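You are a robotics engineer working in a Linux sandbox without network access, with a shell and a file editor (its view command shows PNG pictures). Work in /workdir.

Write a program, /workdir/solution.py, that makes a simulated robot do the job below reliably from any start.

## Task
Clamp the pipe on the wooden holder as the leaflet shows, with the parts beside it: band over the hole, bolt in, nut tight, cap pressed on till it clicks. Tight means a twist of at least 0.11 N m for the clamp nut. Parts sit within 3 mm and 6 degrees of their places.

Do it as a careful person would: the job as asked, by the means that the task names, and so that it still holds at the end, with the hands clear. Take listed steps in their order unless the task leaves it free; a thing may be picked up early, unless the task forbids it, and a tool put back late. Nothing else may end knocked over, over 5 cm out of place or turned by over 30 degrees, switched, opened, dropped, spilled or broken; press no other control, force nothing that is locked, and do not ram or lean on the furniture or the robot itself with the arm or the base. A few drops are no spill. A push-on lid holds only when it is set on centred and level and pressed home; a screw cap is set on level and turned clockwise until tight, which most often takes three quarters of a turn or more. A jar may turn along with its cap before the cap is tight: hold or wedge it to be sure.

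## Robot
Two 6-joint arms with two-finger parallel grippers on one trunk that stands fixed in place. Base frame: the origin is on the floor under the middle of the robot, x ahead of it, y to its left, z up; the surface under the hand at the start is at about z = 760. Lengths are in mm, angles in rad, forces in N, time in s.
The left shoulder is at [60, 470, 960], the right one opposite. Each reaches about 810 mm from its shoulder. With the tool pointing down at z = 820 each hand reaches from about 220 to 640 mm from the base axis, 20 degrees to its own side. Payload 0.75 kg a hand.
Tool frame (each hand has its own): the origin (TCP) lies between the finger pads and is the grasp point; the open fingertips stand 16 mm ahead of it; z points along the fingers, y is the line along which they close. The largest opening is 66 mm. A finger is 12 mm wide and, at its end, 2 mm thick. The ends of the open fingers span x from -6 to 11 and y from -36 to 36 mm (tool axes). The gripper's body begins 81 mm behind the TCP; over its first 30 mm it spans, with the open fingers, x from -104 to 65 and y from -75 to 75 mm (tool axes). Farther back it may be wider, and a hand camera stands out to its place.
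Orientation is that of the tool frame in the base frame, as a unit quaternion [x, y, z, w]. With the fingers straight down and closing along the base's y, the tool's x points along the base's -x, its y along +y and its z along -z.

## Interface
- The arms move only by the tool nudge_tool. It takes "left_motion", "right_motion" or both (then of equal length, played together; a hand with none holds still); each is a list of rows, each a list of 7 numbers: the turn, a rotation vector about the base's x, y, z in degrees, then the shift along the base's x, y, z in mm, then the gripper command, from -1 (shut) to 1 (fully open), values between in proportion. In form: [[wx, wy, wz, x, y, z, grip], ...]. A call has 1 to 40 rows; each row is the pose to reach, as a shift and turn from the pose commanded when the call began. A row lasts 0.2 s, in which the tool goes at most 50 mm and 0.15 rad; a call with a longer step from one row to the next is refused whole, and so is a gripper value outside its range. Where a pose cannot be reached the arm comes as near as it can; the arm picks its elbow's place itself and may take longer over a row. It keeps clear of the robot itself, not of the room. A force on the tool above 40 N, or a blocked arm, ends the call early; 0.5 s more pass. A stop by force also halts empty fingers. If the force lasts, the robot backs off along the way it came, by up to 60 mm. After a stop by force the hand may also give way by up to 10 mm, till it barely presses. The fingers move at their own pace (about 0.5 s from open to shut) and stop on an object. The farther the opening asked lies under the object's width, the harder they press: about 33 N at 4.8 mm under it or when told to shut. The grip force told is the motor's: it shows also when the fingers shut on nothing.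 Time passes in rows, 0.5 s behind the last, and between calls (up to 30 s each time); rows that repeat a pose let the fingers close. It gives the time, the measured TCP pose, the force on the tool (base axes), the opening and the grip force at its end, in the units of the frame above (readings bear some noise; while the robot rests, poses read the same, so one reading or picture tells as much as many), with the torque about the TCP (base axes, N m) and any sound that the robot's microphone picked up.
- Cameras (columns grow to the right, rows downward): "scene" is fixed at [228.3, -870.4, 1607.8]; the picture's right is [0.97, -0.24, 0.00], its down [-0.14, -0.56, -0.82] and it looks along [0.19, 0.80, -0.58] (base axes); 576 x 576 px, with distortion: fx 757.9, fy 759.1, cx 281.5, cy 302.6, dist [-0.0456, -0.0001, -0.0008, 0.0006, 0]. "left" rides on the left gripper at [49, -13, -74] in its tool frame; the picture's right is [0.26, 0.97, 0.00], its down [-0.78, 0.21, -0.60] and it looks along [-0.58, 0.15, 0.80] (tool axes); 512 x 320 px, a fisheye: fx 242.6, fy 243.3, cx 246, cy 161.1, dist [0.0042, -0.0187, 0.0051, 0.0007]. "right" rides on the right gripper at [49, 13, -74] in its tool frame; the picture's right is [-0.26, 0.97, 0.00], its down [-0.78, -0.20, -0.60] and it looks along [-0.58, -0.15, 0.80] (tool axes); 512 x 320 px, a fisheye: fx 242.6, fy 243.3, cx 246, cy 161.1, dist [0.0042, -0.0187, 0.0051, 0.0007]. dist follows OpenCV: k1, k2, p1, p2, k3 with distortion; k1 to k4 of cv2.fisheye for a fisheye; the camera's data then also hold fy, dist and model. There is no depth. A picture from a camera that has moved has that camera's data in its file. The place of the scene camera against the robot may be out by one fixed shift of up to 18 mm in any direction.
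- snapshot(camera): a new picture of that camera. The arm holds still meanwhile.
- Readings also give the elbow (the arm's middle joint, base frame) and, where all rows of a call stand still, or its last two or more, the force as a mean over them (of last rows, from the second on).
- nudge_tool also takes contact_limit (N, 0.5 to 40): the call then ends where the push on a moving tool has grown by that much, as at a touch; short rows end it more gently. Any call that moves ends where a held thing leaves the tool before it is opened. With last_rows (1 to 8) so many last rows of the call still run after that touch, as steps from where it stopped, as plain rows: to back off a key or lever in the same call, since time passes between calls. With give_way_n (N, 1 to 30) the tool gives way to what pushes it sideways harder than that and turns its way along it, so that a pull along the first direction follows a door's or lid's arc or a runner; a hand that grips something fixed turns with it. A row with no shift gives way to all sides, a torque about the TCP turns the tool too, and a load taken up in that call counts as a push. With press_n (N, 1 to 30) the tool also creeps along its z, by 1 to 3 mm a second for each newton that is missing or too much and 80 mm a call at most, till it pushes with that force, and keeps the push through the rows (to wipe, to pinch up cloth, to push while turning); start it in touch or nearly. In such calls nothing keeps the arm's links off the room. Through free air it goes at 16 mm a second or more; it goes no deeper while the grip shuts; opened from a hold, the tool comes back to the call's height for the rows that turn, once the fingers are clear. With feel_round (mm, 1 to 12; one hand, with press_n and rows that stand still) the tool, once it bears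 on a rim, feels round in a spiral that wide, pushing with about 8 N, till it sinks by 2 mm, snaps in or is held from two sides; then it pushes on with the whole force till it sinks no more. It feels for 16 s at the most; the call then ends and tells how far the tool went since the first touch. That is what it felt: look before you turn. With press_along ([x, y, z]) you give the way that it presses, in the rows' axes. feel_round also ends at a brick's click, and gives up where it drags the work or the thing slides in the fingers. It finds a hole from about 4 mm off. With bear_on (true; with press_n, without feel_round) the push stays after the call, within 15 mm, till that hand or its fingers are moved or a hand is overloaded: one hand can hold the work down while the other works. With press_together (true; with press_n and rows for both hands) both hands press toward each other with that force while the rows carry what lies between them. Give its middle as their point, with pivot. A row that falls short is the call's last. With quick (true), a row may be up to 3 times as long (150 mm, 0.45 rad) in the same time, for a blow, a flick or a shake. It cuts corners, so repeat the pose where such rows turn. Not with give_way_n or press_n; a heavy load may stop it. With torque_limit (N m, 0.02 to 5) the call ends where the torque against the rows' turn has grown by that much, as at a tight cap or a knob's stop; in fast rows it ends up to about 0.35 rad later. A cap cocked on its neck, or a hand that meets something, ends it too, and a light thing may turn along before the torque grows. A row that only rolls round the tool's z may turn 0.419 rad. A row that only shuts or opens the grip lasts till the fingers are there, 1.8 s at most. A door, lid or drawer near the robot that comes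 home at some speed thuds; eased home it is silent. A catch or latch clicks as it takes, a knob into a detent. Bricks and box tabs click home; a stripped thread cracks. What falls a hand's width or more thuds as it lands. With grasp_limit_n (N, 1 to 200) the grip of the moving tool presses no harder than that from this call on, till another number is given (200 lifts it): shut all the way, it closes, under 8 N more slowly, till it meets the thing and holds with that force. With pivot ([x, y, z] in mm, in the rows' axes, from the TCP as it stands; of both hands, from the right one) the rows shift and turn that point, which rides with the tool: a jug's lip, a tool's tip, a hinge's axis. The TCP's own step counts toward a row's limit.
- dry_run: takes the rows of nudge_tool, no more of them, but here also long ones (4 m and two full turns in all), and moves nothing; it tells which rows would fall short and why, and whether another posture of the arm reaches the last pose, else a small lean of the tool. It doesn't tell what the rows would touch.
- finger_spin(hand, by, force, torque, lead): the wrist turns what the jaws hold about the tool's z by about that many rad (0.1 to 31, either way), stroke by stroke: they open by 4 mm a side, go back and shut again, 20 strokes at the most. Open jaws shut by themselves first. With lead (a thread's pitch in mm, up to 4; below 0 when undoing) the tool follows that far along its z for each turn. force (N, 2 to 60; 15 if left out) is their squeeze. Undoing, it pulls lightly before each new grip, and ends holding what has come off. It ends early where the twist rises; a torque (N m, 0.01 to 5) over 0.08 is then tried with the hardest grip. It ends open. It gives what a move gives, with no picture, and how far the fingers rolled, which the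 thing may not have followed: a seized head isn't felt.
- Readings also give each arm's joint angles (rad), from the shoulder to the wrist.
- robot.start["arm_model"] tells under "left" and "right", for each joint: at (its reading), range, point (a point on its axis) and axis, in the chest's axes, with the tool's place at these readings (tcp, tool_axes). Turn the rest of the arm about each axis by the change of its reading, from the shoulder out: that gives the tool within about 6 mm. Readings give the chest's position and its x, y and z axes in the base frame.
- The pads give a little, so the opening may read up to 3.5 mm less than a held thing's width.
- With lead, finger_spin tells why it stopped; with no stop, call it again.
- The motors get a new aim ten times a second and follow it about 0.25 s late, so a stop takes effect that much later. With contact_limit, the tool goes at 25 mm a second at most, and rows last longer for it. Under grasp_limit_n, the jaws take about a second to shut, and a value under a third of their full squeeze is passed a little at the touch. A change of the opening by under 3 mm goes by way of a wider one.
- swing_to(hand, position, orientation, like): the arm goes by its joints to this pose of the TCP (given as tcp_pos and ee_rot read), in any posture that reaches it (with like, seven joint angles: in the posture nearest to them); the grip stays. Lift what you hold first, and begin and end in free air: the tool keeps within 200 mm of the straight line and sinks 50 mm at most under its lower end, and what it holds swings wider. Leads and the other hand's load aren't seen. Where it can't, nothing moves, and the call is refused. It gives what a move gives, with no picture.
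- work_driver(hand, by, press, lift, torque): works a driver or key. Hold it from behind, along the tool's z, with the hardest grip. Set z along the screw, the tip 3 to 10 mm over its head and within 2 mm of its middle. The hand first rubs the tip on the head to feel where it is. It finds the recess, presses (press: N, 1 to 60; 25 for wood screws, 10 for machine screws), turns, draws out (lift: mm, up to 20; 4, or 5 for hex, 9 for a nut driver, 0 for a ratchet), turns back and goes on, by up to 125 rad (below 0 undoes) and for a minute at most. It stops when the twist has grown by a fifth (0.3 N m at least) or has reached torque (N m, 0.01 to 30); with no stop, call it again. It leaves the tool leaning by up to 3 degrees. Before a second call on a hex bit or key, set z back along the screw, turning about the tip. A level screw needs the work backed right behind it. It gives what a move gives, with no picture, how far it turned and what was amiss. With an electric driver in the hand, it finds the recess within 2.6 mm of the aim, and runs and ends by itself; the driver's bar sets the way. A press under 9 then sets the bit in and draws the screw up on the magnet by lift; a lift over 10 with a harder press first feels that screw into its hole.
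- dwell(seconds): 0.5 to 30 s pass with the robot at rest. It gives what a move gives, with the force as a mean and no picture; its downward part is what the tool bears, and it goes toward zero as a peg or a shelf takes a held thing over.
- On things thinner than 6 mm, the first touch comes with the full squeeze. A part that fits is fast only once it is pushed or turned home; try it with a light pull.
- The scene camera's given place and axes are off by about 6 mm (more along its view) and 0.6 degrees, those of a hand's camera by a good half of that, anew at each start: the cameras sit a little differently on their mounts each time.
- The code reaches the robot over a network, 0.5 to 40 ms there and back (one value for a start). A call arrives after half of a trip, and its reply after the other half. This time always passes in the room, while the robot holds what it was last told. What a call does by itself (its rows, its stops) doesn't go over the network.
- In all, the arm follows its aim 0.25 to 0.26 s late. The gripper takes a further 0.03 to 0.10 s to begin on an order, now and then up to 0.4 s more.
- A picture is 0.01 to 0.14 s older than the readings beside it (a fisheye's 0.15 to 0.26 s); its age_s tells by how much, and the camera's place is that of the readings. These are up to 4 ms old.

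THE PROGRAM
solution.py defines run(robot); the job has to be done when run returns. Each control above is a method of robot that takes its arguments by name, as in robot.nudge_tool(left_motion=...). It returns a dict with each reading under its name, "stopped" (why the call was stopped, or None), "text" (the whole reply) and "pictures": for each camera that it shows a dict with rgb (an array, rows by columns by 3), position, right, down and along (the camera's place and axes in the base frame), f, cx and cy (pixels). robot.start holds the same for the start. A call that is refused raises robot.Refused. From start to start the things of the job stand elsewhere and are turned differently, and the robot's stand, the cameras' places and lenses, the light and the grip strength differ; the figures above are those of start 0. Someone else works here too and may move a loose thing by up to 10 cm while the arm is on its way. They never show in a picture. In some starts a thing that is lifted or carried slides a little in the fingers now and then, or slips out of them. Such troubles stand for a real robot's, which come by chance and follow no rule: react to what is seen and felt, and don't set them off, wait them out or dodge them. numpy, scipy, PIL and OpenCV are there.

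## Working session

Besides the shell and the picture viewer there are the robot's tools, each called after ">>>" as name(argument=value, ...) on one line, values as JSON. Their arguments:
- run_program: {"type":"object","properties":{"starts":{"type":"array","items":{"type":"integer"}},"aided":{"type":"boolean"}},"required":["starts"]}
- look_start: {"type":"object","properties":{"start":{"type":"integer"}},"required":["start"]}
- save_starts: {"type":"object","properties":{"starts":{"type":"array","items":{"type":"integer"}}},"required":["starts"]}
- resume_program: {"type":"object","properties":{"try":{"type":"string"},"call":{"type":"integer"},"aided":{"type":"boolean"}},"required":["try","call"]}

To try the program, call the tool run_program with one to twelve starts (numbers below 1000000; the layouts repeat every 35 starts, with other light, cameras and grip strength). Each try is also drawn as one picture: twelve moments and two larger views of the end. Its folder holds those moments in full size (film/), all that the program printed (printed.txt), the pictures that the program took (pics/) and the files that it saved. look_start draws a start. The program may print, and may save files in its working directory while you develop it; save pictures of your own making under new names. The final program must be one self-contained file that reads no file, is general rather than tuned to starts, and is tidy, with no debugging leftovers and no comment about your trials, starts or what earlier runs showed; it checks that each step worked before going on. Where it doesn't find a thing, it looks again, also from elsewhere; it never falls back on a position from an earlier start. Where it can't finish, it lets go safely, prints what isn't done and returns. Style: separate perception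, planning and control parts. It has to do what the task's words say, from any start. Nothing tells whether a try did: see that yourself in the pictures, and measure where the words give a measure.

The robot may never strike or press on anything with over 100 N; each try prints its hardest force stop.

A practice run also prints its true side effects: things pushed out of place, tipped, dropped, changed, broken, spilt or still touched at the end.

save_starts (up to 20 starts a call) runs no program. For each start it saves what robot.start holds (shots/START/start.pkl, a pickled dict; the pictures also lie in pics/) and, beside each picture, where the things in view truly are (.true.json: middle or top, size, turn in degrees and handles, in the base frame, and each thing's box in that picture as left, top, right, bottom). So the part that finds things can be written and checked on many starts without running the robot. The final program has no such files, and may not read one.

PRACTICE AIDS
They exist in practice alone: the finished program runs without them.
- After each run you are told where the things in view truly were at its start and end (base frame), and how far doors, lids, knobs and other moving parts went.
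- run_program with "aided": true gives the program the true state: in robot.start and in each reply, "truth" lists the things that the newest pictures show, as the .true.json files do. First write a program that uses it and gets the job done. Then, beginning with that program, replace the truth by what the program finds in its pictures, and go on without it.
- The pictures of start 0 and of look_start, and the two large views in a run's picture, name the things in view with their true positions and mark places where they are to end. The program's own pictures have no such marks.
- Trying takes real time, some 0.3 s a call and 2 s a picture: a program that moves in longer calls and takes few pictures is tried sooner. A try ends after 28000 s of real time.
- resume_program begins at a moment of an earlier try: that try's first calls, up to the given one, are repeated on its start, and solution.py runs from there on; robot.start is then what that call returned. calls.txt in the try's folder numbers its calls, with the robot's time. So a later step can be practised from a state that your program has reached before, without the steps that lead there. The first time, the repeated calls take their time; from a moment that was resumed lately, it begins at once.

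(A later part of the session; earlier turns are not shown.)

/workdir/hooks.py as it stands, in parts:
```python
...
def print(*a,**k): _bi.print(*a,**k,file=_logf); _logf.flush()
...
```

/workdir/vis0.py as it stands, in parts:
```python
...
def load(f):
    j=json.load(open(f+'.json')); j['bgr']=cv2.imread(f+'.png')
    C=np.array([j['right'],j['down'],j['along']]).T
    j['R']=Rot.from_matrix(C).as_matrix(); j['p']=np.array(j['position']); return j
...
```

```bash
cd /workdir && cp -r src tmp/src_019 && cp hooks.py tmp/hooks_019.py && ls runs/019_start14 runs/019_start14/pics | head -30 && wc -l runs/019_*/log.txt && cat tl.sh && cat show.py && cat dev.py
```

```text
runs/019_start14:
calls.pkl
calls.txt
film
film.png
log.txt
pics
pics.pkl
printed.txt
solution.py

runs/019_start14/pics:
000_left.json
000_left.png
000_right.json
000_right.png
000_scene.json
000_scene.png
004_left.json
004_left.png
007_left.json
007_left.png
012_right.json
012_right.png
014_right.json
014_right.png
017_right.json
017_right.png
021_left.json
021_left.png
    44 runs/019_start12/log.txt
   294 runs/019_start14/log.txt
   577 runs/019_start18/log.txt
   122 runs/019_start2/log.txt
   286 runs/019_start25/log.txt
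    94 runs/019_start27/log.txt
   657 runs/019_start3/log.txt
    27 runs/019_start4/log.txt
    58 runs/019_start5/log.txt
   154 runs/019_start6/log.txt
   122 runs/019_start7/log.txt
    23 runs/019_start8/log.txt
  2458 total
#!/bin/bash
# tl.sh run first last : log between call numbers, without plain successful looks
awk -v a=$2 -v b=$3 '{ if (match($0,/#[0-9]+/)) n=substr($0,RSTART+1,RLENGTH-1)+0; if (n>=a && n<=b) print }' /workdir/runs/$1/log.txt | cut -c1-${W:-150}
"""python3 show.py rundir [first last | n1,n2] [scale] [zoom name]"""
from dev import *
import sys
def loadrun(d):
    R=pickle.load(open(d+'/pics.pkl','rb'))
    for r in R:
        for k in('before','after'):
            b=Belief();b.__dict__.update(r[k]);r[k]=b
    return R
def recpic(r):
    p=Picture(r['data']);p.camera=r['side']+' camera';mask_fingers(p,r['before'].at(p.camera,r['side']),r['gap']);return p
def items(r,names=None,which='after'):
    B=r[which];cam=r['side']+' camera';N=[n for n in SHAPES if n in B.slots]
    return [(SHAPES[n],B.at(n,cam),[(B.at(o,n),SHAPES[o]) for o in N if o!=n],(0,0,255) if n!='holder' else (255,0,0)) for n in (names or r['fits']) if n in N]
if __name__=='__main__':
    R=loadrun(sys.argv[1]);sel=sys.argv[2];zoom=sys.argv[3] if len(sys.argv)>3 else None
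    if '-' in sel: a,b=map(int,sel.split('-'));R=[r for r in R if a<=r['no']<=b]
    else: R=[r for r in R if r['no'] in list(map(int,sel.split(',')))]
    ims=[];raw=os.environ.get('RAW');sc=float(os.environ.get('SC',3 if zoom else 1))
    for r in R:
        p=recpic(r);it=[] if raw else items(r)
        if zoom:
            c=p.project(apply(r['after'].at(zoom.split(':')[0],p.camera),eval(zoom.split(':')[1]) if ':' in zoom else [0,0,0]))
            ims.append(draw(p,it,sc,c,(400,320),'%d %s'%(r['no'],r['side'])))
        else: ims.append(draw(p,it,sc,label='%d %s'%(r['no'],r['side'])))
    sheet(ims,min(len(ims),int(os.environ.get('COLS',4 if zoom else 3))))
import glob,json,pickle,os,time
_src=''.join(open(f).read() for f in sorted(glob.glob('/workdir/src/[a-z]_*.py')))
exec(compile(_src,'/workdir/tmp/all.py','exec'))
open('/workdir/tmp/all.py','w').write(_src)
np.set_printoptions(precision=2,suppress=True,linewidth=200)
def loadpic(f):
    j=json.load(open(f+'.json')); j['rgb']=cv2.imread(f+'.png')[...,::-1].copy(); return j
def draw(pic,items,sc=3,crop=None,size=None,label='',rot=True):
    """items: (solids, at, others[, colour])"""
    im=cv2.resize(pic.rgb[...,::-1].copy(),None,fx=sc,fy=sc,interpolation=cv2.INTER_CUBIC);allp=[]
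    for it in items:
        e=Edges(it[0],inverse(it[1])[:3,3],it[2]);px=pic.project(apply(it[1],e.points));ok=pic.shows(px);allp.append(px)
        for p,o in zip(px,ok):
            cv2.circle(im,tuple(int(v) for v in ((p+.5)*sc-.5)*16),int(16*1.0),(it[3] if len(it)>3 else (0,0,255)) if o else (120,120,0),-1,cv2.LINE_AA,4)
    if crop is not None:
        c=np.vstack(allp[:1]).mean(0) if crop is True else crop
        im=cv2.getRectSubPix(im,(int(size[0]),int(size[1])),tuple(float(v) for v in np.round((np.array(c)+.5)*sc)+.5))
    if rot: im=im[::-1,::-1].copy()
    cv2.putText(im,label,(3,14),0,0.5,(0,0,0),3);cv2.putText(im,label,(3,14),0,0.5,(0,255,255),1)
    return im
def sheet(ims,cols,out='/workdir/tmp/a.png'):
    ims=list(ims)
    while len(ims)%cols: ims.append(ims[0]*0)
    cv2.imwrite(out,np.vstack([np.hstack(ims[i:i+cols]) for i in range(0,len(ims),cols)]))
def calibrate_geometry(make,g,free,data,iters=4,verbose=True):
    """data: list of dict(pic,at,prior,cov,others,args); make(g,*args)->solids"""
    for it in range(iters):
        H=np.eye(len(free))*0.3;b=np.zeros(len(free));sup=[]
        for d in data:
            args=d.get('args',());S=make(g,*args);oth=d.get('others',())
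            f=refine(d['pic'],S,d['at'],d['prior'],d['cov'],oth);d['at']=f.at;d['fit']=f;sup.append(f.support)
            eye=inverse(f.at)[:3,3];e=Edges(S,eye,oth);e.keep(d['pic'].shows(d['pic'].project(apply(f.at,e.points))))
            px,n,mo=linearise(d['pic'],e,f.at);rate=np.einsum('ni,nij->nj',n,mo)
            off,st=edge_candidates(d['pic'],e,px,n,5);bel=st/(1+(off/(2.5 if it<iters-2 else 1.3))**2)**2;k=bel.argmax(1);i=np.arange(len(k));w=bel[i,k]*e.weights;r=off[i,k]
            J=[]
            for name in free:
                g2=dict(g);g2[name]+=0.002;S2=make(g2,*args)
                P=np.vstack([x[0] for s in S2 if s.weight for x in s.edges(eye)]);P0=np.vstack([x[0] for s in S if s.weight for x in s.edges(eye)])
                if len(P)!=len(P0): J.append(np.zeros(len(px)));continue
                idx=np.abs(e.points[:,None]-P0[None]).sum(2).argmin(1) if name==free[0] or 'idx' not in d else d['idx'];d['idx']=idx
                J.append(np.einsum('ni,ni->n',d['pic'].project(apply(f.at,P[idx]))-px,n)/0.002)
            d.pop('idx',None)
            J=np.array(J).T;Wp=np.linalg.inv(d['cov']);away=twist_of(inverse(d['prior'])@f.at)
            A=rate.T@(rate*w[:,None])+Wp;B=rate.T@(J*w[:,None]);a=rate.T@(w*r)-Wp@away
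            H+=J.T@(J*w[:,None])-B.T@np.linalg.solve(A,B);b+=J.T@(w*r)-B.T@np.linalg.solve(A,a)
        s=np.linalg.solve(H,b)
        for n_,v in zip(free,s): g[n_]+=float(v)
        if verbose: print(it,'sup %.3f'%np.mean(sup),'step %.2f'%np.abs(s).max())
    print(' '.join('%s=%.2f(%.2f)'%(n_,g[n_],v) for n_,v in zip(free,np.sqrt(np.diag(np.linalg.inv(H))))))
    return g
def nominal_mount(side):
    sg=1 if side=='left' else -1
    al=np.array([-0.577,0.153*sg,0.8023]);rt=np.array([0.256*sg,0.9667,0])
    return pose([48.4,-13*sg,-73.6],Rotation.from_matrix(np.array([rt,np.cross(al,rt),al]).T).as_matrix())
def handpic(f,gap=66.1,mount=None):
    side='left' if 'left' in os.path.basename(f) else 'right'
    pic=Picture(loadpic(f))
    if mount is None:
        M=nominal_mount(side);mount=inverse(locate(pic,finger_edges(gap),inverse(M),carried(M,spread(2.8,0.3))).at);pic._maps={}
    mask_fingers(pic,mount,gap);pic.mount=mount;pic.side=side
    return pic
```

```bash
cd /workdir && grep -n "" runs/019_start14/log.txt | cut -c1-190 | sed -n '/FIT_BOLT/,$p' | head -230
```

```text
55:FIT_BOLT  #84 t935
56:INSPECT bolt #84 t935
57:  #88 l bolt ok 0.44 n67 d0.8/3 (-122.3 -120.0 0.4) t0 y-1 E(1.0 0.8 0.4) T t0 y-3
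58:  #90 l bolt ok 0.45 n66 d0.7/6 (-122.2 -119.9 0.3) t0 y-7 E(1.0 0.8 0.3) T t0 y-3
59:  #92 l bolt ok 0.44 n67 d0.2/0 (-122.2 -120.0 0.3) t0 y-7 E(1.0 0.8 0.3) T t0 y-3
60:  #92 plan bolt ('left', 0, False)
61:PICK left bolt #92 t982
62:  #95 l bolt ok 0.48 n66 d0.8/6 (-122.4 -120.1 0.3) t0 y-1 E(0.8 0.7 0.3) T t0 y-3
63:  #97 l bolt ok 0.40 n65 d0.5/6 (-122.4 -120.1 0.3) t0 y-7 E(0.9 0.7 0.3) T t0 y-3
64:  #100 l bolt ok 0.38 n66 d0.3/8 (-122.3 -120.1 0.3) t0 y1 E(0.9 0.6 0.3) T t0 y-3
65:  #105 line l (0.2 -0.9 1.4)(-0.1 -0.2 -0.1) F(-4 4 2)
66:  #106 set_gap l 7.6 f 25.1
67:  #108 l bolt ok 0.51 n32 d1.4/3 (-121.4 -121.2 33.9) t3 y1 E(0.1 0.4 -0.1) T t0 y-6 slip(1 -1 -0 0 -3 0)
68:  #110 l bolt ok 0.40 n33 d0.5/0 (-41.1 27.0 85.1) t1 y0 E(0.8 -0.2 0.1) T t3 y-6 slip(1 -1 0 1 -3 0)
69:SHOVE_BAND  #112 t1055
70:  #114 l band ok 0.40 n149 d0.2/0 (-0.0 0.2 49.4) r-5.7 y0 E(1.3 -0.2 -0.1) T t5 y0
71:  #114 l bolt ok 0.40 n33 d0.4/1 (-41.5 26.9 44.7) t1 y-0 E(1.0 0.4 0.7) T t4 y-7 slip(1 -1 0 1 -3 0)
72:  #115 r holder ok 0.43 n336 d2.5/0 
73:  #115 r band ok 0.38 n244 d0.1/0 (-0.1 0.2 49.4) r-5.5 y0 E(1.3 -0.2 -0.1) T t5 y0
74:  #115 r bolt ok 0.32 n45 d1.8/1 (-41.2 27.0 43.0) t2 y-0 E(1.5 -0.6 -1.0) T t4 y-7 slip(1 -1 -1 2 -2 0)
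75:  MOVED band [500.0, 210.0, 808.0] -> [500.0, 178.0, 809.0] -90.0 4 at #117
76:  #118 l band ok 0.43 n129 d0.5/0 (0.1 -32.1 49.3) r-5.8 y0 E(1.4 -0.4 -1.3) T t4 y0
77:  #118 l bolt ok 0.31 n26 d0.1/0 (-39.8 -12.4 43.9) t0 y1 E(1.6 0.3 -1.1) T t3 y-6 slip(1 -1 -1 1 -1 0)
78:  #119 r band ok 0.34 n234 d0.4/1 (-0.0 -31.9 49.4) r-4.7 y0 E(1.3 -0.2 -0.9) T t4 y0
79:  #119 r bolt ok 0.34 n49 d0.1/0 (-39.7 -12.3 43.8) t0 y1 E(1.6 0.4 -1.2) T t3 y-6 slip(1 -1 -1 2 -2 0)
80:  #121 l band ok 0.44 n128 d0.5/1 (0.1 -38.7 49.3) r-6.2 y0 E(1.5 -1.0 -0.4) T t4 y0
81:  #121 l bolt ok 0.36 n27 d0.1/0 (-40.2 -18.8 43.7) t0 y0 E(1.2 -0.1 -1.3) T t3 y-6 slip(1 -1 -1 2 -1 0)
82:  #122 r band ok 0.33 n227 d0.4/1 (-0.0 -38.5 49.5) r-5.1 y0 E(1.4 0.2 0.0) T t4 y0
83:  #122 r bolt ok 0.35 n51 d0.1/0 (-40.1 -18.8 43.7) t0 y0 E(1.2 -0.0 -1.3) T t3 y-7 slip(1 -1 -1 2 -1 0)
84:HOOK_BAND  #122 t1102
85:  #128 l band ok 0.42 n40 d0.4/0 (0.0 -38.6 49.5) r-5.1 y0 E(1.4 0.1 0.1) T t5 y0
86:  #128 l bolt ok 0.44 n32 d0.3/0 (-61.3 -40.3 29.5) t0 y-0 E(1.0 -0.6 -1.5) T t2 y-7 slip(1 -1 -1 2 -1 0)
87:  #129 r band ok 0.38 n226 d0.1/0 (0.0 -38.6 49.5) r-5.3 y0 E(1.4 0.1 0.0) T t5 y0
88:  #129 r bolt ok 0.41 n51 d0.6/0 (-61.4 -40.3 30.1) t0 y-0 E(0.8 0.3 -0.9) T t2 y-7 slip(1 -1 -1 2 -1 0)
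89:  #136 settle l True n7 q2 1.40 (-0.6 0.9 -0.1)(-0.2 -0.9 0.0) F(-2 1 1)
90:  #138 l band ok 0.40 n28 d0.3/0 (0.1 -38.7 49.6) r-5.3 y0 E(1.5 0.0 0.1) T t5 y0
91:  #138 l bolt ok 0.46 n32 d0.2/1 (-50.5 -40.1 31.2) t1 y0 E(1.1 -0.2 -0.8) T t3 y-7 slip(1 -1 -1 2 -0 0)
92:  #139 r band ok 0.33 n194 d0.1/0 (0.1 -38.8 49.6) r-5.4 y0 E(1.5 -0.1 0.1) T t5 y0
93:  #139 r bolt ok 0.38 n52 d0.1/0 (-50.5 -40.1 31.2) t1 y0 E(1.1 -0.2 -0.8) T t3 y-7 slip(1 -1 -1 2 -0 0)
94:  #141 l band ok 0.45 n40 d0.5/2 (0.1 -39.2 49.4) r2.0 y0 E(1.4 -0.5 -0.1) T t1 y0
95:  #141 l bolt ok 0.48 n33 d0.2/1 (-47.9 -38.5 37.3) t1 y0 E(1.2 -0.8 -0.7) T t2 y-7 slip(0 -1 -1 1 -1 0)
96:  #142 r band ok 0.30 n193 d0.2/1 (0.1 -39.2 49.4) r1.1 y-0 E(1.4 -0.5 -0.2) T t2 y0
97:  #142 r bolt ok 0.33 n49 d0.1/0 (-48.0 -38.5 37.3) t1 y0 E(0.1 -0.8 -1.7) T t2 y-7 slip(0 -1 -1 1 -1 0)
98:WRIGGLE  #142 t1174
99:  #144 l band NO 0.24 n58 d0.0/0 (-0.0 -39.2 49.3) r1.0 y0 E(0.3 -0.5 -3.4) T t12 y0
100:  #144 l bolt ok 0.47 n30 d0.1/1 (-42.5 -38.5 44.6) t1 y-0 E(0.7 -0.7 -0.4) T t3 y-7 slip(0 -1 -1 1 -2 0)
101:  #145 r band ok 0.27 n196 d0.2/3 (0.0 -39.3 49.4) r-2.3 y0 E(0.3 -0.6 -4.3) T t12 y0
102:  #145 r bolt ok 0.32 n53 d0.1/0 (-42.5 -38.5 44.6) t0 y-0 E(0.8 -0.7 -0.4) T t3 y-7 slip(0 -1 -1 1 -1 0)
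103:CARRY_BAND  #145 t1185
104:  MOVED band [501.0, 171.0, 813.0] -> [500.0, 207.0, 811.0] -90.0 4 at #146
105:  #147 l band ok 0.35 n57 d1.2/3 (0.1 -2.7 49.4) r5.5 y-0 E(1.5 -0.0 -0.1) T t4 y0
106:  #147 l bolt ok 0.31 n27 d0.1/0 (-41.6 -2.7 39.4) t0 y-0 E(0.6 0.1 -0.6) T t3 y-7 slip(0 -1 -1 1 -2 0)
107:  #148 r band ok 0.34 n224 d0.2/1 (0.0 -2.8 49.3) r6.2 y-0 E(1.4 -0.1 0.0) T t4 y0
108:  #148 r bolt ok 0.33 n52 d0.2/1 (-41.5 -2.7 39.3) t0 y-0 E(0.8 -0.0 -0.7) T t3 y-7 slip(0 -1 -1 1 -1 0)
109:  #150 l band ok 0.38 n46 d0.3/6 (0.1 1.6 49.4) r8.2 y-0 E(1.6 0.3 -0.3) T t7 y0
110:  #150 l bolt ok 0.29 n28 d0.0/0 (-41.7 1.6 41.1) t0 y0 E(0.6 0.4 -0.9) T t4 y-7 slip(1 -1 -1 1 -2 0)
111:  #151 r band ok 0.31 n225 d0.1/1 (0.0 1.5 49.3) r9.0 y-0 E(1.5 0.3 -0.2) T t8 y0
112:  #151 r bolt ok 0.27 n53 d0.1/0 (-41.6 1.6 41.1) t0 y0 E(0.7 -0.7 -0.9) T t4 y-7 slip(1 -1 -1 1 -2 0)
113:  #153 l band NO 0.22 n65 d0.0/0 (0.0 2.5 49.3) r2.0 y0 E(0.3 0.2 -2.1) T t10 y0
114:  #153 l bolt ok 0.28 n27 d0.0/0 (-41.0 2.5 42.6) t0 y0 E(1.2 0.2 -1.4) T t3 y-7 slip(1 -1 -1 1 -2 0)
115:  #154 r band ok 0.34 n208 d0.5/3 (-0.0 1.9 49.3) r4.8 y-0 E(0.3 -0.3 -1.4) T t10 y0
116:  #154 r bolt ok 0.34 n51 d0.1/0 (-40.9 2.5 42.6) t0 y0 E(1.3 0.1 -1.4) T t3 y-7 slip(1 -1 -1 1 -2 0)
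117:  #156 l band NO 0.23 n63 d0.0/0 (0.0 0.2 49.3) r2.0 y0 E(0.3 -0.1 -2.1) T t10 y0
118:  #156 l bolt ok 0.27 n29 d0.1/0 (-40.8 0.7 42.8) t0 y0 E(1.4 -0.5 -1.2) T t4 y-7 slip(1 -1 -1 1 -2 0)
119:  #157 r band ok 0.32 n211 d0.1/6 (-0.0 0.3 49.3) r7.7 y-0 E(0.4 0.0 -0.5) T t10 y0
120:  #157 r bolt ok 0.34 n50 d0.2/0 (-40.8 0.7 43.0) t0 y0 E(1.4 0.4 -1.0) T t4 y-7 slip(1 -1 -1 1 -2 0)
121:WRIGGLE  #157 t1234
122:  #159 l band ok 0.28 n75 d1.2/3 (0.1 -0.8 49.3) r4.4 y0 E(0.4 0.8 -0.4) T t3 y0
123:  #159 l bolt NO 0.10 n21 d0.0/0 (-37.4 -1.5 37.3) t1 y-0 E(2.0 0.3 -0.7) T t10 y-7 slip(1 -1 -1 1 -2 0)
124:  #160 r band ok 0.33 n221 d0.1/1 (0.0 -0.9 49.4) r5.0 y0 E(0.4 0.8 -0.2) T t3 y0
125:  #160 r bolt NO 0.20 n51 d0.0/0 (-37.3 -1.5 37.3) t1 y-0 E(2.1 0.3 -0.7) T t10 y-7 slip(1 -1 -1 1 -2 0)
126:  #163 l band ok 0.27 n100 d0.6/1 (0.1 -0.4 49.4) r1.7 y0 E(0.4 0.3 -1.2) T t6 y0
127:  #163 l bolt NO 0.12 n16 d0.0/0 (-31.6 -1.2 38.3) t0 y-0 E(3.7 -0.5 -1.7) T t15 y0 slip(1 -1 -1 1 -2 0)
128:  #164 r band ok 0.30 n210 d0.0/0 (0.1 -0.4 49.4) r1.7 y0 E(0.4 0.3 -1.1) T t6 y0
129:  #164 r bolt NO 0.24 n41 d0.0/0 (-31.6 -1.2 38.3) t0 y-0 E(3.7 -0.5 -1.7) T t15 y0 slip(1 -1 -1 1 -2 0)
130:  #165 line l (-0.1 -0.5 1.6)(-0.3 0.2 0.4) F(-11 6 1)
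131:  #166 l band NO 0.24 n101 d0.0/0 (0.1 -0.4 49.4) r1.7 y0 E(0.4 0.3 -2.2) T t7 y0
132:  #166 l bolt NO 0.12 n16 d0.0/0 (-31.3 -1.0 38.7) t0 y0 E(4.0 -0.3 -1.3) T t15 y0 slip(1 -1 -1 1 -2 0)
133:  #167 r band ok 0.32 n210 d0.0/1 (0.1 -0.3 49.4) r2.8 y0 E(0.4 0.3 -1.8) T t7 y0
134:  #167 r bolt ok 0.29 n42 d0.7/2 (-31.9 -0.7 38.9) t2 y0 E(2.8 0.3 -1.1) T t15 y-1 slip(0 -1 -1 0 -4 0)
135:  #171 l band ok 0.42 n152 d0.4/0 (0.0 -0.6 49.3) r-0.4 y-0 E(1.3 0.1 -0.8) T t0 y0
136:  #171 l bolt NO 0.17 n44 d0.0/0 (-32.4 -0.6 37.8) t0 y-0 E(6.8 0.1 -0.2) T t0 y-1
137:  #172 r band ok 0.34 n210 d0.1/0 (0.0 -0.7 49.4) r-0.3 y-0 E(1.3 0.1 -0.7) T t0 y0
138:  #172 r bolt ok 0.28 n50 d3.0/1 (-35.3 -0.4 38.5) t1 y-0 E(3.7 0.4 0.5) T t0 y-1
139:FIT_NUT  #172 t1295
140:INSPECT nut #172 t1295
141:  #177 l nut ok 0.56 n68 d0.6/1 (-125.5 -75.3 0.2) t0 y15 E(1.8 0.4 0.4) T t0 y192
142:  #179 l nut ok 0.52 n68 d0.9/1 (-126.0 -75.1 0.2) t0 y12 E(1.3 0.6 0.4) T t0 y192
143:  #179 plan nut ('left', 0, False)
144:PICK left nut #179 t1343
145:  #182 l nut ok 0.52 n68 d1.0/0 (-126.3 -74.9 0.2) t0 y-48 E(1.0 0.8 0.4) T t0 y192
146:  #184 l nut ok 0.51 n68 d0.4/0 (-126.1 -74.9 0.2) t0 y-47 E(1.1 0.8 0.4) T t0 y192
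147:  #187 l nut ok 0.48 n68 d0.3/0 (-126.1 -75.0 0.2) t0 y-47 E(1.2 0.7 0.4) T t0 y192
148:  #192 line l (-1.6 1.3 -1.4)(0.1 0.3 0.2) F(4 -4 1)
149:  #193 set_gap l 13.4 f 24.9
150:  #195 l nut ok 0.42 n38 d0.7/1 (-129.2 -72.4 31.4) t1 y-47 E(1.0 0.3 -0.5) T t1 y193 slip(0 -1 -0 0 -1 -0)
151:START_NUT  #195 t1391
152:  #197 l nut NO 0.24 n38 d0.0/0 (-35.2 -0.5 95.1) t0 y-15 E(2.1 0.2 -0.8) T t1 y225 slip(0 -1 -0 0 -1 0)
153:  #200 l band ok 0.36 n103 d0.2/0 (0.0 -0.7 49.4) r-0.0 y-0 E(1.3 0.0 -0.6) T t0 y0
154:  #200 l bolt NO 0.21 n40 d0.0/0 (-35.4 -0.5 38.5) t1 y-0 E(3.7 0.3 0.5) T t0 y-1
155:  #200 l nut ok 0.26 n38 d0.6/0 (-35.7 -0.2 82.7) t0 y-15 E(1.6 0.6 -0.2) T t1 y225 slip(0 -0 0 0 -1 -0)
156:  #201 r band ok 0.35 n215 d0.2/0 (0.0 -0.7 49.4) r0.1 y-0 E(1.3 0.0 -0.5) T t0 y0
157:  #201 r bolt NO 0.24 n49 d0.0/0 (-35.4 -0.5 38.6) t1 y-0 E(3.7 0.3 0.6) T t0 y-1
158:  #201 r nut ok 0.40 n34 d0.1/1 (-35.8 -0.2 82.6) t2 y-16 E(1.5 0.5 -0.2) T t1 y225 slip(0 -0 0 -1 0 -1)
159:  #204 l band ok 0.34 n98 d0.3/0 (0.1 -0.6 49.5) r0.1 y-0 E(1.4 0.1 -0.5) T t0 y0
160:  #204 l bolt ok 0.32 n30 d2.6/0 (-37.9 -0.2 38.5) t1 y-0 E(1.3 0.7 0.5) T t0 y-1
161:  #204 l nut NO 0.23 n38 d0.0/0 (-35.4 -0.4 74.9) t0 y-15 E(1.9 0.3 0.0) T t1 y226 slip(0 -0 0 -1 0 -1)
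162:  #205 r band ok 0.36 n219 d0.2/0 (0.0 -0.6 49.5) r0.1 y-0 E(1.3 0.1 -0.5) T t0 y0
163:  #205 r bolt ok 0.26 n54 d0.0/0 (-37.9 -0.2 38.6) t1 y-0 E(1.3 0.7 0.6) T t0 y-1
164:  #205 r nut ok 0.33 n32 d0.7/1 (-35.7 -0.3 75.4) t1 y-15 E(0.6 0.5 -0.4) T t1 y226 slip(-0 -0 1 -1 0 -0)
165:  #213 settle l False n8 q2 1.40 (0.2 0.0 -2.1)(-0.2 0.6 -0.0) F(7 -5 -1)
166:  #214 line l (-0.3 0.3 3.1)(0.1 0.1 0.2) F(3 -1 10)
167:  #215 l band ok 0.29 n68 d0.3/0 (0.1 -0.5 49.5) r0.1 y-0 E(1.4 -1.8 -0.5) T t1 y0
168:  #215 l nut NO 0.21 n38 d0.0/0 (-38.6 0.4 66.9) t0 y-15 E(0.7 0.1 0.0) T t2 y226 slip(-0 -0 1 -1 0 -0)
169:  #216 r band ok 0.35 n218 d0.2/0 (0.1 -0.5 49.5) r0.2 y-0 E(1.4 -1.8 -0.4) T t1 y0
170:  #216 r nut ok 0.27 n26 d0.4/1 (-38.6 0.4 66.6) t1 y-15 E(0.8 0.1 -0.3) T t2 y226 slip(-0 -0 0 -2 1 -0)
171:  #217 roll 60 True q5 0.681 lag 17 M 0.14 gap 13.4 tip(-39.2 1.9 66.2) F(2 0 9)
172:  #218 line l (-2.6 0.0 -4.9)(0.4 0.3 -0.1) F(10 -7 -2)
173:  #219 l band ok 0.34 n126 d0.8/0 (0.0 0.2 49.4) r4.3 y-0 E(1.4 -0.1 0.6) T t2 y0
174:  #219 l nut ok 0.33 n38 d0.2/1 (-41.1 0.5 68.0) t1 y-74 E(1.2 0.3 1.1) T t2 y167 slip(-0 -1 0 -1 -0 -0)
175:  #220 r band ok 0.32 n217 d0.1/0 (0.0 0.3 49.4) r4.7 y-0 E(1.4 -0.0 0.7) T t3 y0
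176:  #220 r nut ok 0.33 n58 d0.1/1 (-41.0 0.5 68.0) t1 y-74 E(1.3 0.3 0.2) T t2 y167 slip(-0 -1 0 -2 -1 -0)
177:  #221 line l (-1.9 -0.4 1.4)(-0.1 -0.1 0.2) F(-9 6 5)
178:  #223 l band ok 0.32 n157 d1.6/1 (0.0 -0.0 49.4) r0.7 y0 E(1.3 -0.3 -0.4) T t0 y0
179:  #223 l nut ok 0.35 n68 d1.7/1 (-34.9 0.9 66.4) t1 y-73 E(1.5 -0.3 -0.5) T t0 y167
180:  #224 r band ok 0.35 n214 d0.1/0 (0.0 0.1 49.4) r1.0 y-0 E(1.4 -0.2 -0.3) T t0 y0
181:  #224 r nut ok 0.28 n68 d0.9/0 (-34.7 0.7 65.8) t1 y-74 E(1.7 -0.6 -1.1) T t0 y167
182:TIGHTEN  #224 t1975
183:  #225 roll -180 True q5 -2.466 lag -8 M -0.02 gap 25.4 tip(-35.0 1.0 63.1) F(0 1 0)
184:  #228 set_gap l 13.4 f 20.1
185:  #229 roll 300 True q5 2.787 lag 14 M 0.08 gap 13.4 tip(-34.9 1.5 59.1) F(-1 0 0)
186:  #231 l band ok 0.35 n124 d0.7/0 (-0.2 1.6 49.4) r0.2 y-0 E(1.1 0.3 -0.5) T t0 y0
187:  #231 l nut ok 0.43 n68 d0.8/3 (-35.2 1.4 64.0) t0 y169 E(1.1 0.1 -0.9) T t0 y229
188:  #232 r band ok 0.36 n201 d0.1/0 (-0.2 1.6 49.4) r0.5 y-0 E(1.1 0.3 -0.4) T t0 y0
189:  #232 r nut ok 0.30 n26 d0.1/0 (-35.1 1.4 64.2) t0 y169 E(1.2 0.1 -0.6) T t0 y229
190:  #233 roll -300 True q5 -2.426 lag -9 M -0.12 gap 25.5 tip(-35.0 0.8 58.0) F(2 -2 1)
191:  #237 set_gap l 13.4 f 17.9
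192:  #238 roll 300 True q5 2.815 lag 2 M 0.06 gap 13.3 tip(-34.9 -1.5 61.8) F(2 -2 0)
193:  #240 l band ok 0.34 n123 d0.9/0 (-0.2 -2.2 49.4) r0.1 y-0 E(1.1 -0.4 -0.6) T t0 y0
194:  #240 l nut ok 0.35 n60 d0.7/3 (-35.7 -1.8 63.0) t0 y169 E(1.6 -0.1 -0.9) T t0 y-69
195:  #241 r band ok 0.37 n209 d0.1/1 (-0.1 -2.1 49.5) r0.9 y-0 E(1.2 -0.4 -0.3) T t0 y0
196:  #241 r nut ok 0.27 n32 d0.7/0 (-35.2 -1.8 64.0) t1 y168 E(2.1 -0.1 0.1) T t0 y-69
197:  #242 roll -300 True q5 -2.405 lag -14 M -0.12 gap 24.7 tip(-34.1 -1.7 63.3) F(4 -2 -1)
198:  #247 set_gap l 13.7 f 18.9
199:  #248 roll 300 True q5 2.820 lag 1 M 0.12 gap 13.7 tip(-35.5 -0.8 61.9) F(-0 -0 0)
200:  #250 l band ok 0.35 n123 d1.2/0 (-0.2 -1.8 49.4) r0.0 y-0 E(1.1 -0.1 -0.6) T t0 y0
201:  #250 l nut ok 0.35 n60 d1.8/4 (-34.3 -1.7 61.6) t0 y169 E(1.0 0.0 -1.2) T t0 y-11
202:  #251 r band ok 0.33 n211 d0.1/1 (-0.2 -1.8 49.4) r0.5 y-0 E(1.1 -0.0 -0.4) T t0 y0
203:  #251 r nut NO 0.16 n26 d0.0/0 (-34.2 -1.6 61.9) t1 y169 E(1.2 0.0 -0.9) T t0 y-11
204:  #252 roll -300 True q5 -2.402 lag -13 M -0.08 gap 24.5 tip(-34.5 -0.2 63.8) F(2 0 -2)
205:  #255 set_gap l 13.8 f 18.8
206:  #256 roll 300 True q5 2.822 lag 6 M 0.13 gap 13.8 tip(-34.8 0.7 58.0) F(-7 3 2)
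207:  #258 l band ok 0.35 n118 d0.7/0 (-0.2 0.1 49.4) r0.1 y-0 E(1.1 -0.2 -0.5) T t0 y0
208:  #258 l nut ok 0.35 n68 d0.8/2 (-34.3 0.5 60.2) t0 y166 E(0.9 0.2 -0.7) T t0 y46
209:  #259 r band ok 0.34 n201 d0.0/0 (-0.1 0.1 49.4) r0.4 y-0 E(1.2 -0.1 -0.5) T t0 y0
210:  #259 r nut NO 0.17 n26 d0.0/0 (-34.3 0.5 60.4) t0 y166 E(1.1 0.2 -0.5) T t0 y46
211:  #260 roll -300 True q5 -2.389 lag -19 M -0.24 gap 20.8 tip(-61.1 -14.0 55.1) F(-17 2 10)
212:  #263 nudge_tool: stopped in row 3 (left hand): the arm was blocked (hand on something outside); the commanded pose is now the measured one
213:  #265 nudge_tool: stopped in row 2 (left hand): the force on the tool passed its limit at 40 N (the readings are from after the stop); the commanded pose is now the measured one
214:  #267 nudge_tool: stopped in row 3 (left hand): the force on the tool passed its limit at 40 N (the readings are from after the stop); the commanded pose is now the measured one
215:  #267 settle l False n6 q2 1.43 (-27.8 -16.3 -4.6)(0.4 2.8 -2.4) F(7 -5 -1)
216:  #268 set_gap l 0.3 f 13.1
217:nut: the fingers did not find the nut
218:RECOVER  #268 t2226
219:  #271 set_gap r 65.9 f 0.1
220:FIT_NUT  #274 t2247
221:REACH_FOR_NUT  #274 t2247
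222:  #279 l band NO 0.23 n107 d0.0/0 (-0.1 0.1 49.4) r0.4 y-0 E(1.2 8.9 -0.5) T t0 y0
223:  #279 l nut NO 0.12 n68 d0.0/0 (-34.3 0.5 60.4) t0 y172 E(1.0 9.2 -0.5) T t0 y-22
224:  #280 r band ok 0.30 n214 d0.2/0 (-0.1 0.1 49.4) r0.5 y-0 E(1.2 8.8 -0.4) T t0 y0
225:  #280 r nut NO 0.21 n68 d0.0/0 (-34.3 0.4 60.4) t0 y172 E(1.1 9.2 -0.4) T t0 y-22
226:TIGHTEN  #282 t2276
227:  #283 roll -120 True q5 -2.527 lag 5 M -0.07 gap 24.9 tip(-37.1 -2.9 67.9) F(-4 3 1)
228:  #287 set_gap l 15.3 f 15.4
229:  MOVED band [500.0, 202.0, 810.0] -> [501.0, 213.0, 810.0] -90.0 1 at #288
230:  #288 roll 300 True q5 2.724 lag 9 M 0.08 gap 13.6 tip(-37.6 3.1 58.0) F(-0 -1 8)
231:  #290 l band ok 0.37 n118 d1.5/0 (-0.2 3.2 49.4) r0.3 y-0 E(1.1 1.0 -0.5) T t0 y0
232:  #290 l nut NO 0.25 n68 d0.0/0 (-36.1 3.3 59.3) t0 y171 E(-0.8 1.0 -0.5) T t0 y51
233:  #291 r band ok 0.34 n197 d0.2/0 (-0.2 3.2 49.4) r0.5 y-0 E(1.1 1.0 -0.4) T t0 y0
234:  #291 r nut NO 0.22 n38 d0.0/0 (-36.1 3.3 59.5) t0 y171 E(-0.7 1.0 -0.3) T t0 y51
235:  #292 roll -300 True q5 -2.491 lag -12 M -0.08 gap 25.6 tip(-33.5 0.0 57.8) F(2 -0 -0)
236:  #296 set_gap l 14.1 f 18.8
237:  #297 roll 300 True q5 2.742 lag 8 M 0.09 gap 14.1 tip(-30.8 -1.4 64.2) F(8 -5 -3)
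238:  #299 l band ok 0.37 n110 d0.9/0 (-0.2 -0.9 49.4) r-0.1 y-0 E(1.1 -0.2 -0.6) T t0 y0
239:  #299 l nut ok 0.27 n68 d1.5/5 (-34.6 -1.0 58.3) t1 y175 E(1.6 -0.3 0.4) T t0 y119
240:  #300 r band ok 0.35 n205 d0.2/1 (-0.2 -0.9 49.5) r0.8 y-0 E(1.1 -0.2 -0.3) T t0 y0
241:  #300 r nut NO 0.19 n49 d0.0/0 (-34.5 -0.9 58.7) t0 y175 E(1.8 -0.3 0.8) T t0 y119
242:  #301 roll -300 True q5 -2.471 lag -15 M -0.06 gap 24.8 tip(-31.0 -2.4 64.1) F(8 -4 -2)
243:  #305 set_gap l 13.6 f 19.4
244:  #306 nudge_tool: stopped in row 36 (left hand): the torque grew by the amount asked; the commanded pose is now the measured one
245:  #306 roll 300 False q5 2.183 lag 0 M -0.02 gap 13.7 tip(-35.2 1.3 57.9) F(2 -1 2)
246:TIGHT 0.3
247:WRENCH  #306 t2415
248:  #307 set_gap l 13.6 f 19.2
249:  #308 roll 2 True q5 2.196 lag 22 M 0.26 gap 13.7 tip(-35.2 1.4 57.9) F(2 -1 0)
250:  #309 roll 2 True q5 2.229 lag 24 M 0.27 gap 13.9 tip(-35.1 1.5 57.9) F(2 -2 2)
251:  #310 roll 2 True q5 2.267 lag 21 M 0.30 gap 14.0 tip(-34.9 1.5 57.8) F(2 -2 1)
252:  #311 roll 2 True q5 2.300 lag 23 M 0.31 gap 13.9 tip(-34.8 1.5 57.9) F(2 -1 1)
253:  #312 roll 2 True q5 2.334 lag 24 M 0.25 gap 14.1 tip(-34.6 1.8 57.8) F(2 -2 1)
254:  #313 roll 2 True q5 2.365 lag 27 M 0.31 gap 14.4 tip(-34.5 1.9 57.9) F(-5 4 -2)
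255:  #314 roll 2 True q5 2.407 lag 20 M 0.25 gap 14.5 tip(-34.1 1.9 58.1) F(3 -1 0)
256:  #315 roll 2 True q5 2.445 lag 17 M 0.24 gap 14.8 tip(-34.1 1.9 57.9) F(-2 2 -2)
257:  #316 roll 2 True q5 2.475 lag 22 M 0.26 gap 14.9 tip(-33.8 1.7 58.0) F(1 0 -2)
258:  #317 roll 2 True q5 2.506 lag 26 M 0.27 gap 14.9 tip(-33.6 1.9 58.1) F(1 -1 -2)
259:  #318 roll 2 True q5 2.548 lag 19 M 0.32 gap 14.9 tip(-33.3 1.9 58.2) F(1 -0 -3)
260:  #319 roll 2 True q5 2.585 lag 17 M 0.19 gap 15.0 tip(-33.2 2.0 58.2) F(-1 1 -2)
261:  #320 roll 2 True q5 2.613 lag 24 M 0.25 gap 14.9 tip(-32.9 2.1 58.2) F(3 -1 -2)
262:  #321 roll 2 True q5 2.651 lag 21 M 0.24 gap 14.9 tip(-32.7 2.1 58.2) F(2 -2 -2)
263:  #322 roll 2 True q5 2.693 lag 14 M 0.15 gap 15.1 tip(-32.5 2.3 58.3) F(0 1 -1)
264:  #323 roll 2 True q5 2.719 lag 23 M 0.27 gap 15.1 tip(-31.9 2.6 58.3) F(2 -1 -1)
265:  #324 roll 2 True q5 2.765 lag 11 M 0.10 gap 14.1 tip(-32.0 2.5 58.3) F(1 -1 -2)
266:  #325 roll 2 True q5 2.794 lag 17 M 0.16 gap 14.0 tip(-31.6 2.9 58.3) F(3 -1 -2)
267:  #326 roll 2 True q5 2.834 lag 12 M 0.11 gap 13.7 tip(-31.5 2.5 58.2) F(2 0 -2)
268:  #327 roll 2 True q5 2.868 lag 13 M 0.10 gap 13.4 tip(-31.5 2.6 58.4) F(-2 2 -3)
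269:  #328 roll 2 True q5 2.904 lag 12 M 0.10 gap 13.2 tip(-31.2 2.4 58.4) F(5 -3 -2)
270:  #329 roll 2 True q5 2.937 lag 14 M 0.11 gap 13.2 tip(-31.1 2.3 58.5) F(-2 2 -4)
271:  #330 roll 2 True q5 2.974 lag 12 M 0.17 gap 13.1 tip(-31.0 2.4 58.7) F(-2 2 -4)
272:  #331 roll 2 True q5 3.007 lag 14 M 0.16 gap 13.1 tip(-30.8 2.2 58.7) F(-0 1 -4)
273:  #333 l band ok 0.38 n129 d1.8/0 (-0.2 4.9 49.4) r0.2 y-0 E(1.1 0.6 -0.6) T t0 y0
274:  #333 l nut ok 0.27 n64 d1.4/5 (-34.7 4.6 57.6) t1 y150 E(2.5 0.3 0.8) T t0 y201
275:  #334 r band ok 0.37 n202 d0.1/0 (-0.2 4.8 49.4) r0.4 y-0 E(1.1 0.6 -0.5) T t0 y0
276:  #334 r nut NO 0.23 n28 d0.0/0 (-34.7 4.6 57.7) t0 y150 E(2.6 0.3 0.9) T t0 y201
277:  #335 roll -300 True q5 -2.218 lag 3 M -0.05 gap 25.1 tip(-35.2 1.2 57.2) F(0 0 0)
278:  #338 set_gap l 0.0 f 19.5
279:nut: the fingers did not find the nut
280:RECOVER  #338 t2490
281:  #341 set_gap r 65.9 f 0.0
282:FIT_NUT  #344 t2513
283:REACH_FOR_NUT  #344 t2513
284:  #349 l band NO 0.24 n115 d0.0/0 (-0.2 4.8 49.4) r0.4 y-0 E(1.1 -7.4 -0.5) T t0 y0
```

```bash
cd /workdir && ls -lt tmp | head -30; cat tmp/k1.py; for f in $(ls -t tmp/k[2-9]*.py 2>/dev/null | head -4); do echo "## $f"; cat $f; done
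```

```text
total 199840
-rw-r--r-- 1 agent agent      7304 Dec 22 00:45 hooks_019.py
drwxr-xr-x 2 agent agent      4096 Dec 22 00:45 src_019
-rw-r--r-- 1 agent agent    109642 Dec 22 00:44 all.py
-rw-r--r-- 1 agent agent       648 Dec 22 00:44 k7.py
-rw-r--r-- 1 agent agent      1450 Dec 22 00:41 k6.py
-rw-r--r-- 1 agent agent    232549 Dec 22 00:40 a.png
-rw-r--r-- 1 agent agent       964 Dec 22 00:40 s1.py
-rw-r--r-- 1 agent agent    193024 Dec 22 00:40 k5.npy
-rw-r--r-- 1 agent agent      1143 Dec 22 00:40 k5.py
-rw-r--r-- 1 agent agent       996 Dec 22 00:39 k4.py
-rw-r--r-- 1 agent agent      1890 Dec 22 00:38 k3.py
-rw-r--r-- 1 agent agent    263008 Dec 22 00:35 k2.npy
-rw-r--r-- 1 agent agent      1097 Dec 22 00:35 k2.py
-rw-r--r-- 1 agent agent      1157 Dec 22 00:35 k1.py
drwxr-xr-x 2 agent agent      4096 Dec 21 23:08 src_018
-rw-r--r-- 1 agent agent    389168 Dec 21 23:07 b1.png
-rw-r--r-- 1 agent agent       684 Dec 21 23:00 c2.py
-rw-r--r-- 1 agent agent       671 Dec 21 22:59 c1.py
-rw-r--r-- 1 agent agent      2040 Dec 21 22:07 g1.py
-rw-r--r-- 1 agent agent      1231 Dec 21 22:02 k21.py
-rw-r--r-- 1 agent agent       738 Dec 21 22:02 k20.py
-rw-r--r-- 1 agent agent       258 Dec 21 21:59 g3.py
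-rw-r--r-- 1 agent agent       218 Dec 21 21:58 g2.py
-rw-r--r-- 1 agent agent      2202 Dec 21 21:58 g1a.txt
-rw-r--r-- 1 agent agent      2150 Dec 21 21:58 g1b.txt
-rw-r--r-- 1 agent agent      1054 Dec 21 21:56 lf.py
drwxr-xr-x 2 agent agent      4096 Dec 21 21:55 src_017
-rw-r--r-- 1 agent agent      1037 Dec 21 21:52 s3.py
-rw-r--r-- 1 agent agent      1436 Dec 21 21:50 s2.py
import sys,pickle
exec(open('/workdir/dev.py').read())
np.set_printoptions(precision=1,suppress=True,linewidth=220)
def series(run,side):
    L=pickle.load(open(f'/workdir/runs/{run}/calls.pkl','rb'))
    q=joints_of(side,L[0][2]);C=pose(forward(side,q-sag(q))[:3,3],DOWN);out=[]
    for i in range(1,len(L)):
        k,kw,rep=L[i][:3]
        if side+'_motion' not in kw: continue
        if rep['stopped']: break
        m=np.array(kw[side+'_motion'])[-1];C=pose(C[:3,3]+m[3:6],turn(m[:3]*DEG)@C[:3,:3])
        q=joints_of(side,rep);tool,_,motion=chain(side,q)
        rate=motion[:3]-skew(tool[:3,3])@motion[3:]
        tau=rate.T@np.array(rep[side+'_contact_force'])/1000+motion[3:].T@np.array(rep[side+'_moment'])
        out.append(dict(i=i,C=C,q=q,tau=tau,n=len(kw[side+'_motion']),aim=solve(side,C),m=m,rep=rep))
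    return out
if __name__=='__main__':
    run,side,a,b=sys.argv[1],sys.argv[2],int(sys.argv[3]),int(sys.argv[4])
    S=series(run,side)
    for p,s in zip(S,S[1:]):
        if a<=s['i']<=b: print(s['i'],s['n'],'dq',(s['q']-p['q'])*1000,'daim',(s['aim']-p['aim'])*1000,'aim-q',wrap(s['aim']-s['q'])*1000,'tau',(s['tau']*100).round())
## tmp/k7.py
exec(open('/workdir/tmp/k4.py').read().split("z=R[:,24]")[0])
np.set_printoptions(precision=2,suppress=True,linewidth=220)
for lab,m in (('zero',R[:,24]<1e-6),('small 1 row',(R[:,24]>1e-6)&(R[:,25]==1)&(np.abs(R[:,27:32]).max(1)<0.03)),('mid',(R[:,25]>1)&(R[:,24]>1e-6)&(np.abs(R[:,27:33]).max(1)<0.2)),('big',np.abs(R[:,27:32]).max(1)>0.2)):
  for j in(3,4,5):
    F=np.c_[np.ones(m.sum()),R[m,12+j]*1000,np.clip(R[m,27:33]*1000,-25,25),R[m,13]*1000+22,R[m,14]*1000+11];y=R[m,6+j]*1000
    c=np.linalg.lstsq(F,y,rcond=None)[0];print(lab,m.sum(),'j',j,'const, prev lag',c[:2],'daim',c[2:8],'lags12',c[8:],'sd %.1f -> %.1f'%(y.std(),(y-F@c).std()))
## tmp/k6.py
import pickle
exec(open('/workdir/dev.py').read())
np.set_printoptions(precision=1,suppress=True,linewidth=220)
def model(q):
    u,f=np.sin(q[1]+.196),np.sin(q[1]+q[2]);h=forward('left',q)[:2,2]@[np.cos(q[0]),np.sin(q[0])]
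    s=np.array([0,16.3*u+11.4*f+.6*h,10.6*f+6.7*h,0,0,0])*1e-3
    return s,np.array([4.7e-3,2.06e-3+.52*abs(s[1]),7.2e-3,1.5e-3,.5e-3,5e-3])
for run in '018_start0 018_start33 019_start14 019_start18 019_start25 019_start3'.split():
  L=pickle.load(open(f'/workdir/runs/{run}/calls.pkl','rb'))
  for side in SIDES:
    q=joints_of(side,L[0][2]);C=pose(forward(side,q-model(q)[0])[:3,3],DOWN);acc=[];tag='start'
    def flush():
        if len(acc)>8:
            A=np.array(acc[:60]);print(run,side[0],tag,len(A),'pos',np.nanmedian(A[:,:3],0),'rot(tool, mrad)',1000*np.nanmedian(A[:,3:],0))
    for i in range(1,len(L)):
        k,kw,rep=L[i][:3]
        if side+'_motion' not in kw: continue
        M=np.array(kw[side+'_motion']);p=q;q=joints_of(side,rep);s,pl=model(q)
        C=pose(C[:3,3]+M[-1,3:6],turn(M[-1,:3]*DEG)@C[:3,:3])
        if rep['stopped']:
            flush();acc=[];C=forward(side,q-s);tag='#%d %s sagrot %s'%(i,rep['stopped'][:28],1000*twist_of(inverse(C)@forward(side,q))[3:]);continue
        if np.abs(q-p)[:3].min()>0.004 and np.abs(wrap(solve(side,C)-q))[3:].max()<0.05:
            T=forward(side,q-s+np.sign(q-p)*pl);acc.append(np.r_[T[:3,3]-C[:3,3],rotvec_of(C[:3,:3].T@T[:3,:3])])
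    flush()
## tmp/k5.py
exec(open('/workdir/tmp/k3.py').read().split("R=np.vstack(ALL)")[0].replace("    print(o)",""))
R=np.vstack(ALL);np.save('tmp/k5.npy',R)
q=R[:,12:18]
u=np.sin(q[:,1]+0.196);f=np.sin(q[:,1]+q[:,2]);h=np.array([forward('left',x)[:2,2]@[np.cos(x[0]),np.sin(x[0])] for x in q])
from scipy.optimize import least_squares
for j in range(3):
    m=np.abs(R[:,j])>0.004;s=np.sign(R[m,j]);y=R[m,6+j]*1000
    def G(p): return (0*u[m] if j==0 else p[0]*u[m]*(j==1)+p[1]*f[m]+p[2]*h[m])
    r=least_squares(lambda p:-G(p)+s*(p[3]+p[4]*np.abs(G(p)))-y,[10,10,1,5,0.3],loss='cauchy',f_scale=4)
    print(j,r.x.round(2).tolist(),'res %.1f'%mad(r.fun/1000),'lag-1 corr %.2f'%np.corrcoef(np.clip(r.fun,-8,8)[1:],np.clip(r.fun,-8,8)[:-1])[0,1], 'same dir',np.corrcoef(*[np.clip(v,-8,8)[s[1:]==s[:-1]] for v in(r.fun[1:],r.fun[:-1])])[0,1].round(2), 'opp',np.corrcoef(*[np.clip(v,-8,8)[s[1:]!=s[:-1]] for v in(r.fun[1:],r.fun[:-1])])[0,1].round(2))
    for lo,hi in((0.004,0.01),(0.01,0.03),(0.03,0.1),(0.1,9)):
        k=(np.abs(R[m,j])>lo)&(np.abs(R[m,j])<=hi); print('   ',lo,k.sum(),'overshoot %.1f +- %.1f'%(np.median((r.fun*s)[k]),mad((r.fun*s)[k]/1000)))
## tmp/k4.py
exec(open('/workdir/tmp/k1.py').read().split("if __name__")[0])
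rows=[]
for run in '018_start0 018_start33 019_start14 019_start18 019_start25 019_start3'.split():
  L=pickle.load(open(f'/workdir/runs/{run}/calls.pkl','rb'))
  for side in SIDES:
    S=series(run,side)
    for p,s in zip(S,S[1:]):
        q=s['q'];lag=wrap(s['aim']-q)
        if np.abs(lag[3:]).max()>0.03: continue
        M=np.array(L[s['i']][1][side+'_motion'])
        tool=forward(side,q);e=rotvec_of(s['C'][:3,:3]@tool[:3,:3].T)
        rows.append(np.r_[q-p['q'],lag,wrap(p['aim']-p['q']),q,np.abs(M[:,:6]).max(),len(M),s['rep'][side+'_finger_gap']-p['rep'][side+'_finger_gap'],s['aim']-p['aim']])
R=np.array(rows)
z=R[:,24]<1e-6
print(z.sum())
for r in R[z][:45]: print('dq',r[:6]*1000,'lag',r[6:12]*1000,'q2 %.2f n%d dgap %.0f'%(r[20],r[25],r[26]))
print(np.histogram(R[:,10]*1000,np.arange(-16,17,2))[0])
print(np.histogram(R[:,9]*1000,np.arange(-16,17,2))[0])
print(np.histogram(R[:,11]*1000,np.arange(-16,17,2))[0])
```

```bash
cd /workdir && head -12 runs/019_start14/calls.txt | cut -c1-200; ls runs/019_start14/pics | tr '\n' ' ' | cut -c1-600; cat runs/019_start14/pics/004_left.json; ./py -c "
import pickle
L=pickle.load(open('runs/019_start14/calls.pkl','rb'))
print(L[1][0],L[1][2].keys()); print(L[1][2]['text'])
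print([ (i,l[0]) for i,l in enumerate(L[:16])])
"; free -m
```

```text
1 9.3 s nudge_tool
2 12.5 s nudge_tool
3 12.5 s snapshot
4 17.9 s nudge_tool
5 17.9 s snapshot
6 23.8 s nudge_tool
7 31.5 s nudge_tool
8 31.5 s snapshot
9 34.4 s nudge_tool
10 34.5 s snapshot
11 38.9 s nudge_tool
12 38.9 s snapshot
000_left.json 000_left.png 000_right.json 000_right.png 000_scene.json 000_scene.png 004_left.json 004_left.png 007_left.json 007_left.png 012_right.json 012_right.png 014_right.json 014_right.png 017_right.json 017_right.png 021_left.json 021_left.png 026_right.json 026_right.png 030_left.json 030_left.png 035_right.json 035_right.png 040_left.json 040_left.png 044_right.json 044_right.png 048_left.json 048_left.png 051_left.json 051_left.png 055_left.json 055_left.png 058_left.json 058_left.png 063_left.json 063_left.png 070_left.json 070_left.png 073_left.json 073_left.png 075_left.json 075
{"position": [363.6, 201.1, 960.0], "right": [0.0617, 0.9979, -0.0213], "down": [0.7724, -0.0343, 0.6343], "along": [0.6322, -0.0556, -0.7728], "f": 242.6, "cx": 246.0, "cy": 161.1, "fy": 243.3, "dist": [0.0042, -0.0187, 0.0051, 0.0007], "model": "fisheye", "age_s": 0.233}nudge_tool dict_keys(['stopped', 'text', 'time_s', 'left_tcp_pos', 'left_ee_rot', 'left_contact_force', 'left_mean force', 'left_moment', 'left_finger_gap', 'left_finger_force', 'left_joint angles', 'left_elbow', 'right_tcp_pos', 'right_ee_rot', 'right_contact_force', 'right_mean force', 'right_moment', 'right_finger_gap', 'right_finger_force', 'right_joint angles', 'right_elbow', "right joints allow a turn about the tool's z of", 'chest position', 'chest axes'])
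time_s: 9.3
left_tcp_pos: [325.2, 263.6, 1090.4]
left_ee_rot: [0.0, 1.0, 0.006, -0.009]
left_contact_force: [0.2, -0.3, 0.4]
left_mean force: [-0.19, -0.33, -0.05]
left_moment: [0.02, -0.06, 0.01]
left_finger_gap: 65.9
left_finger_force: 0.0
left_joint angles: [0.66, -0.059, 0.0, 1.539, 0.002, 1.682, 0.66]
left_elbow: [95.3, 443.6, 1264.7]
right_tcp_pos: [289.6, -330.0, 1041.1]
right_ee_rot: [-0.002, 1.0, -0.001, 0.001]
right_contact_force: [4.6, 4.5, 2.7]
right_mean force: [4.4, 4.02, 2.81]
right_moment: [-0.02, 0.13, -0.07]
right_finger_gap: 65.9
right_finger_force: 0.0
right_joint angles: [0.548, -0.295, 0.0, 1.944, -0.002, 1.492, 0.545]
right_elbow: [35.5, -485.2, 1264.1]
right joints allow a turn about the tool's z of: [2.443, -3.491]
chest position: [-0.0, 0.1, 960.0]
chest axes: [[1.0, 0.0, 0.0], [0.0, 1.0, 0.0], [0.0, 0.0, 1.0]]
[(0, 'start'), (1, 'nudge_tool'), (2, 'nudge_tool'), (3, 'snapshot'), (4, 'nudge_tool'), (5, 'snapshot'), (6, 'nudge_tool'), (7, 'nudge_tool'), (8, 'snapshot'), (9, 'nudge_tool'), (10, 'snapshot'), (11, 'nudge_tool'), (12, 'snapshot'), (13, 'nudge_tool'), (14, 'nudge_tool'), (15, 'snapshot')]
               total        used        free      shared  buff/cache   available
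Mem:            3987         360        3563          13         300        3626
Swap:              0           0           0
```

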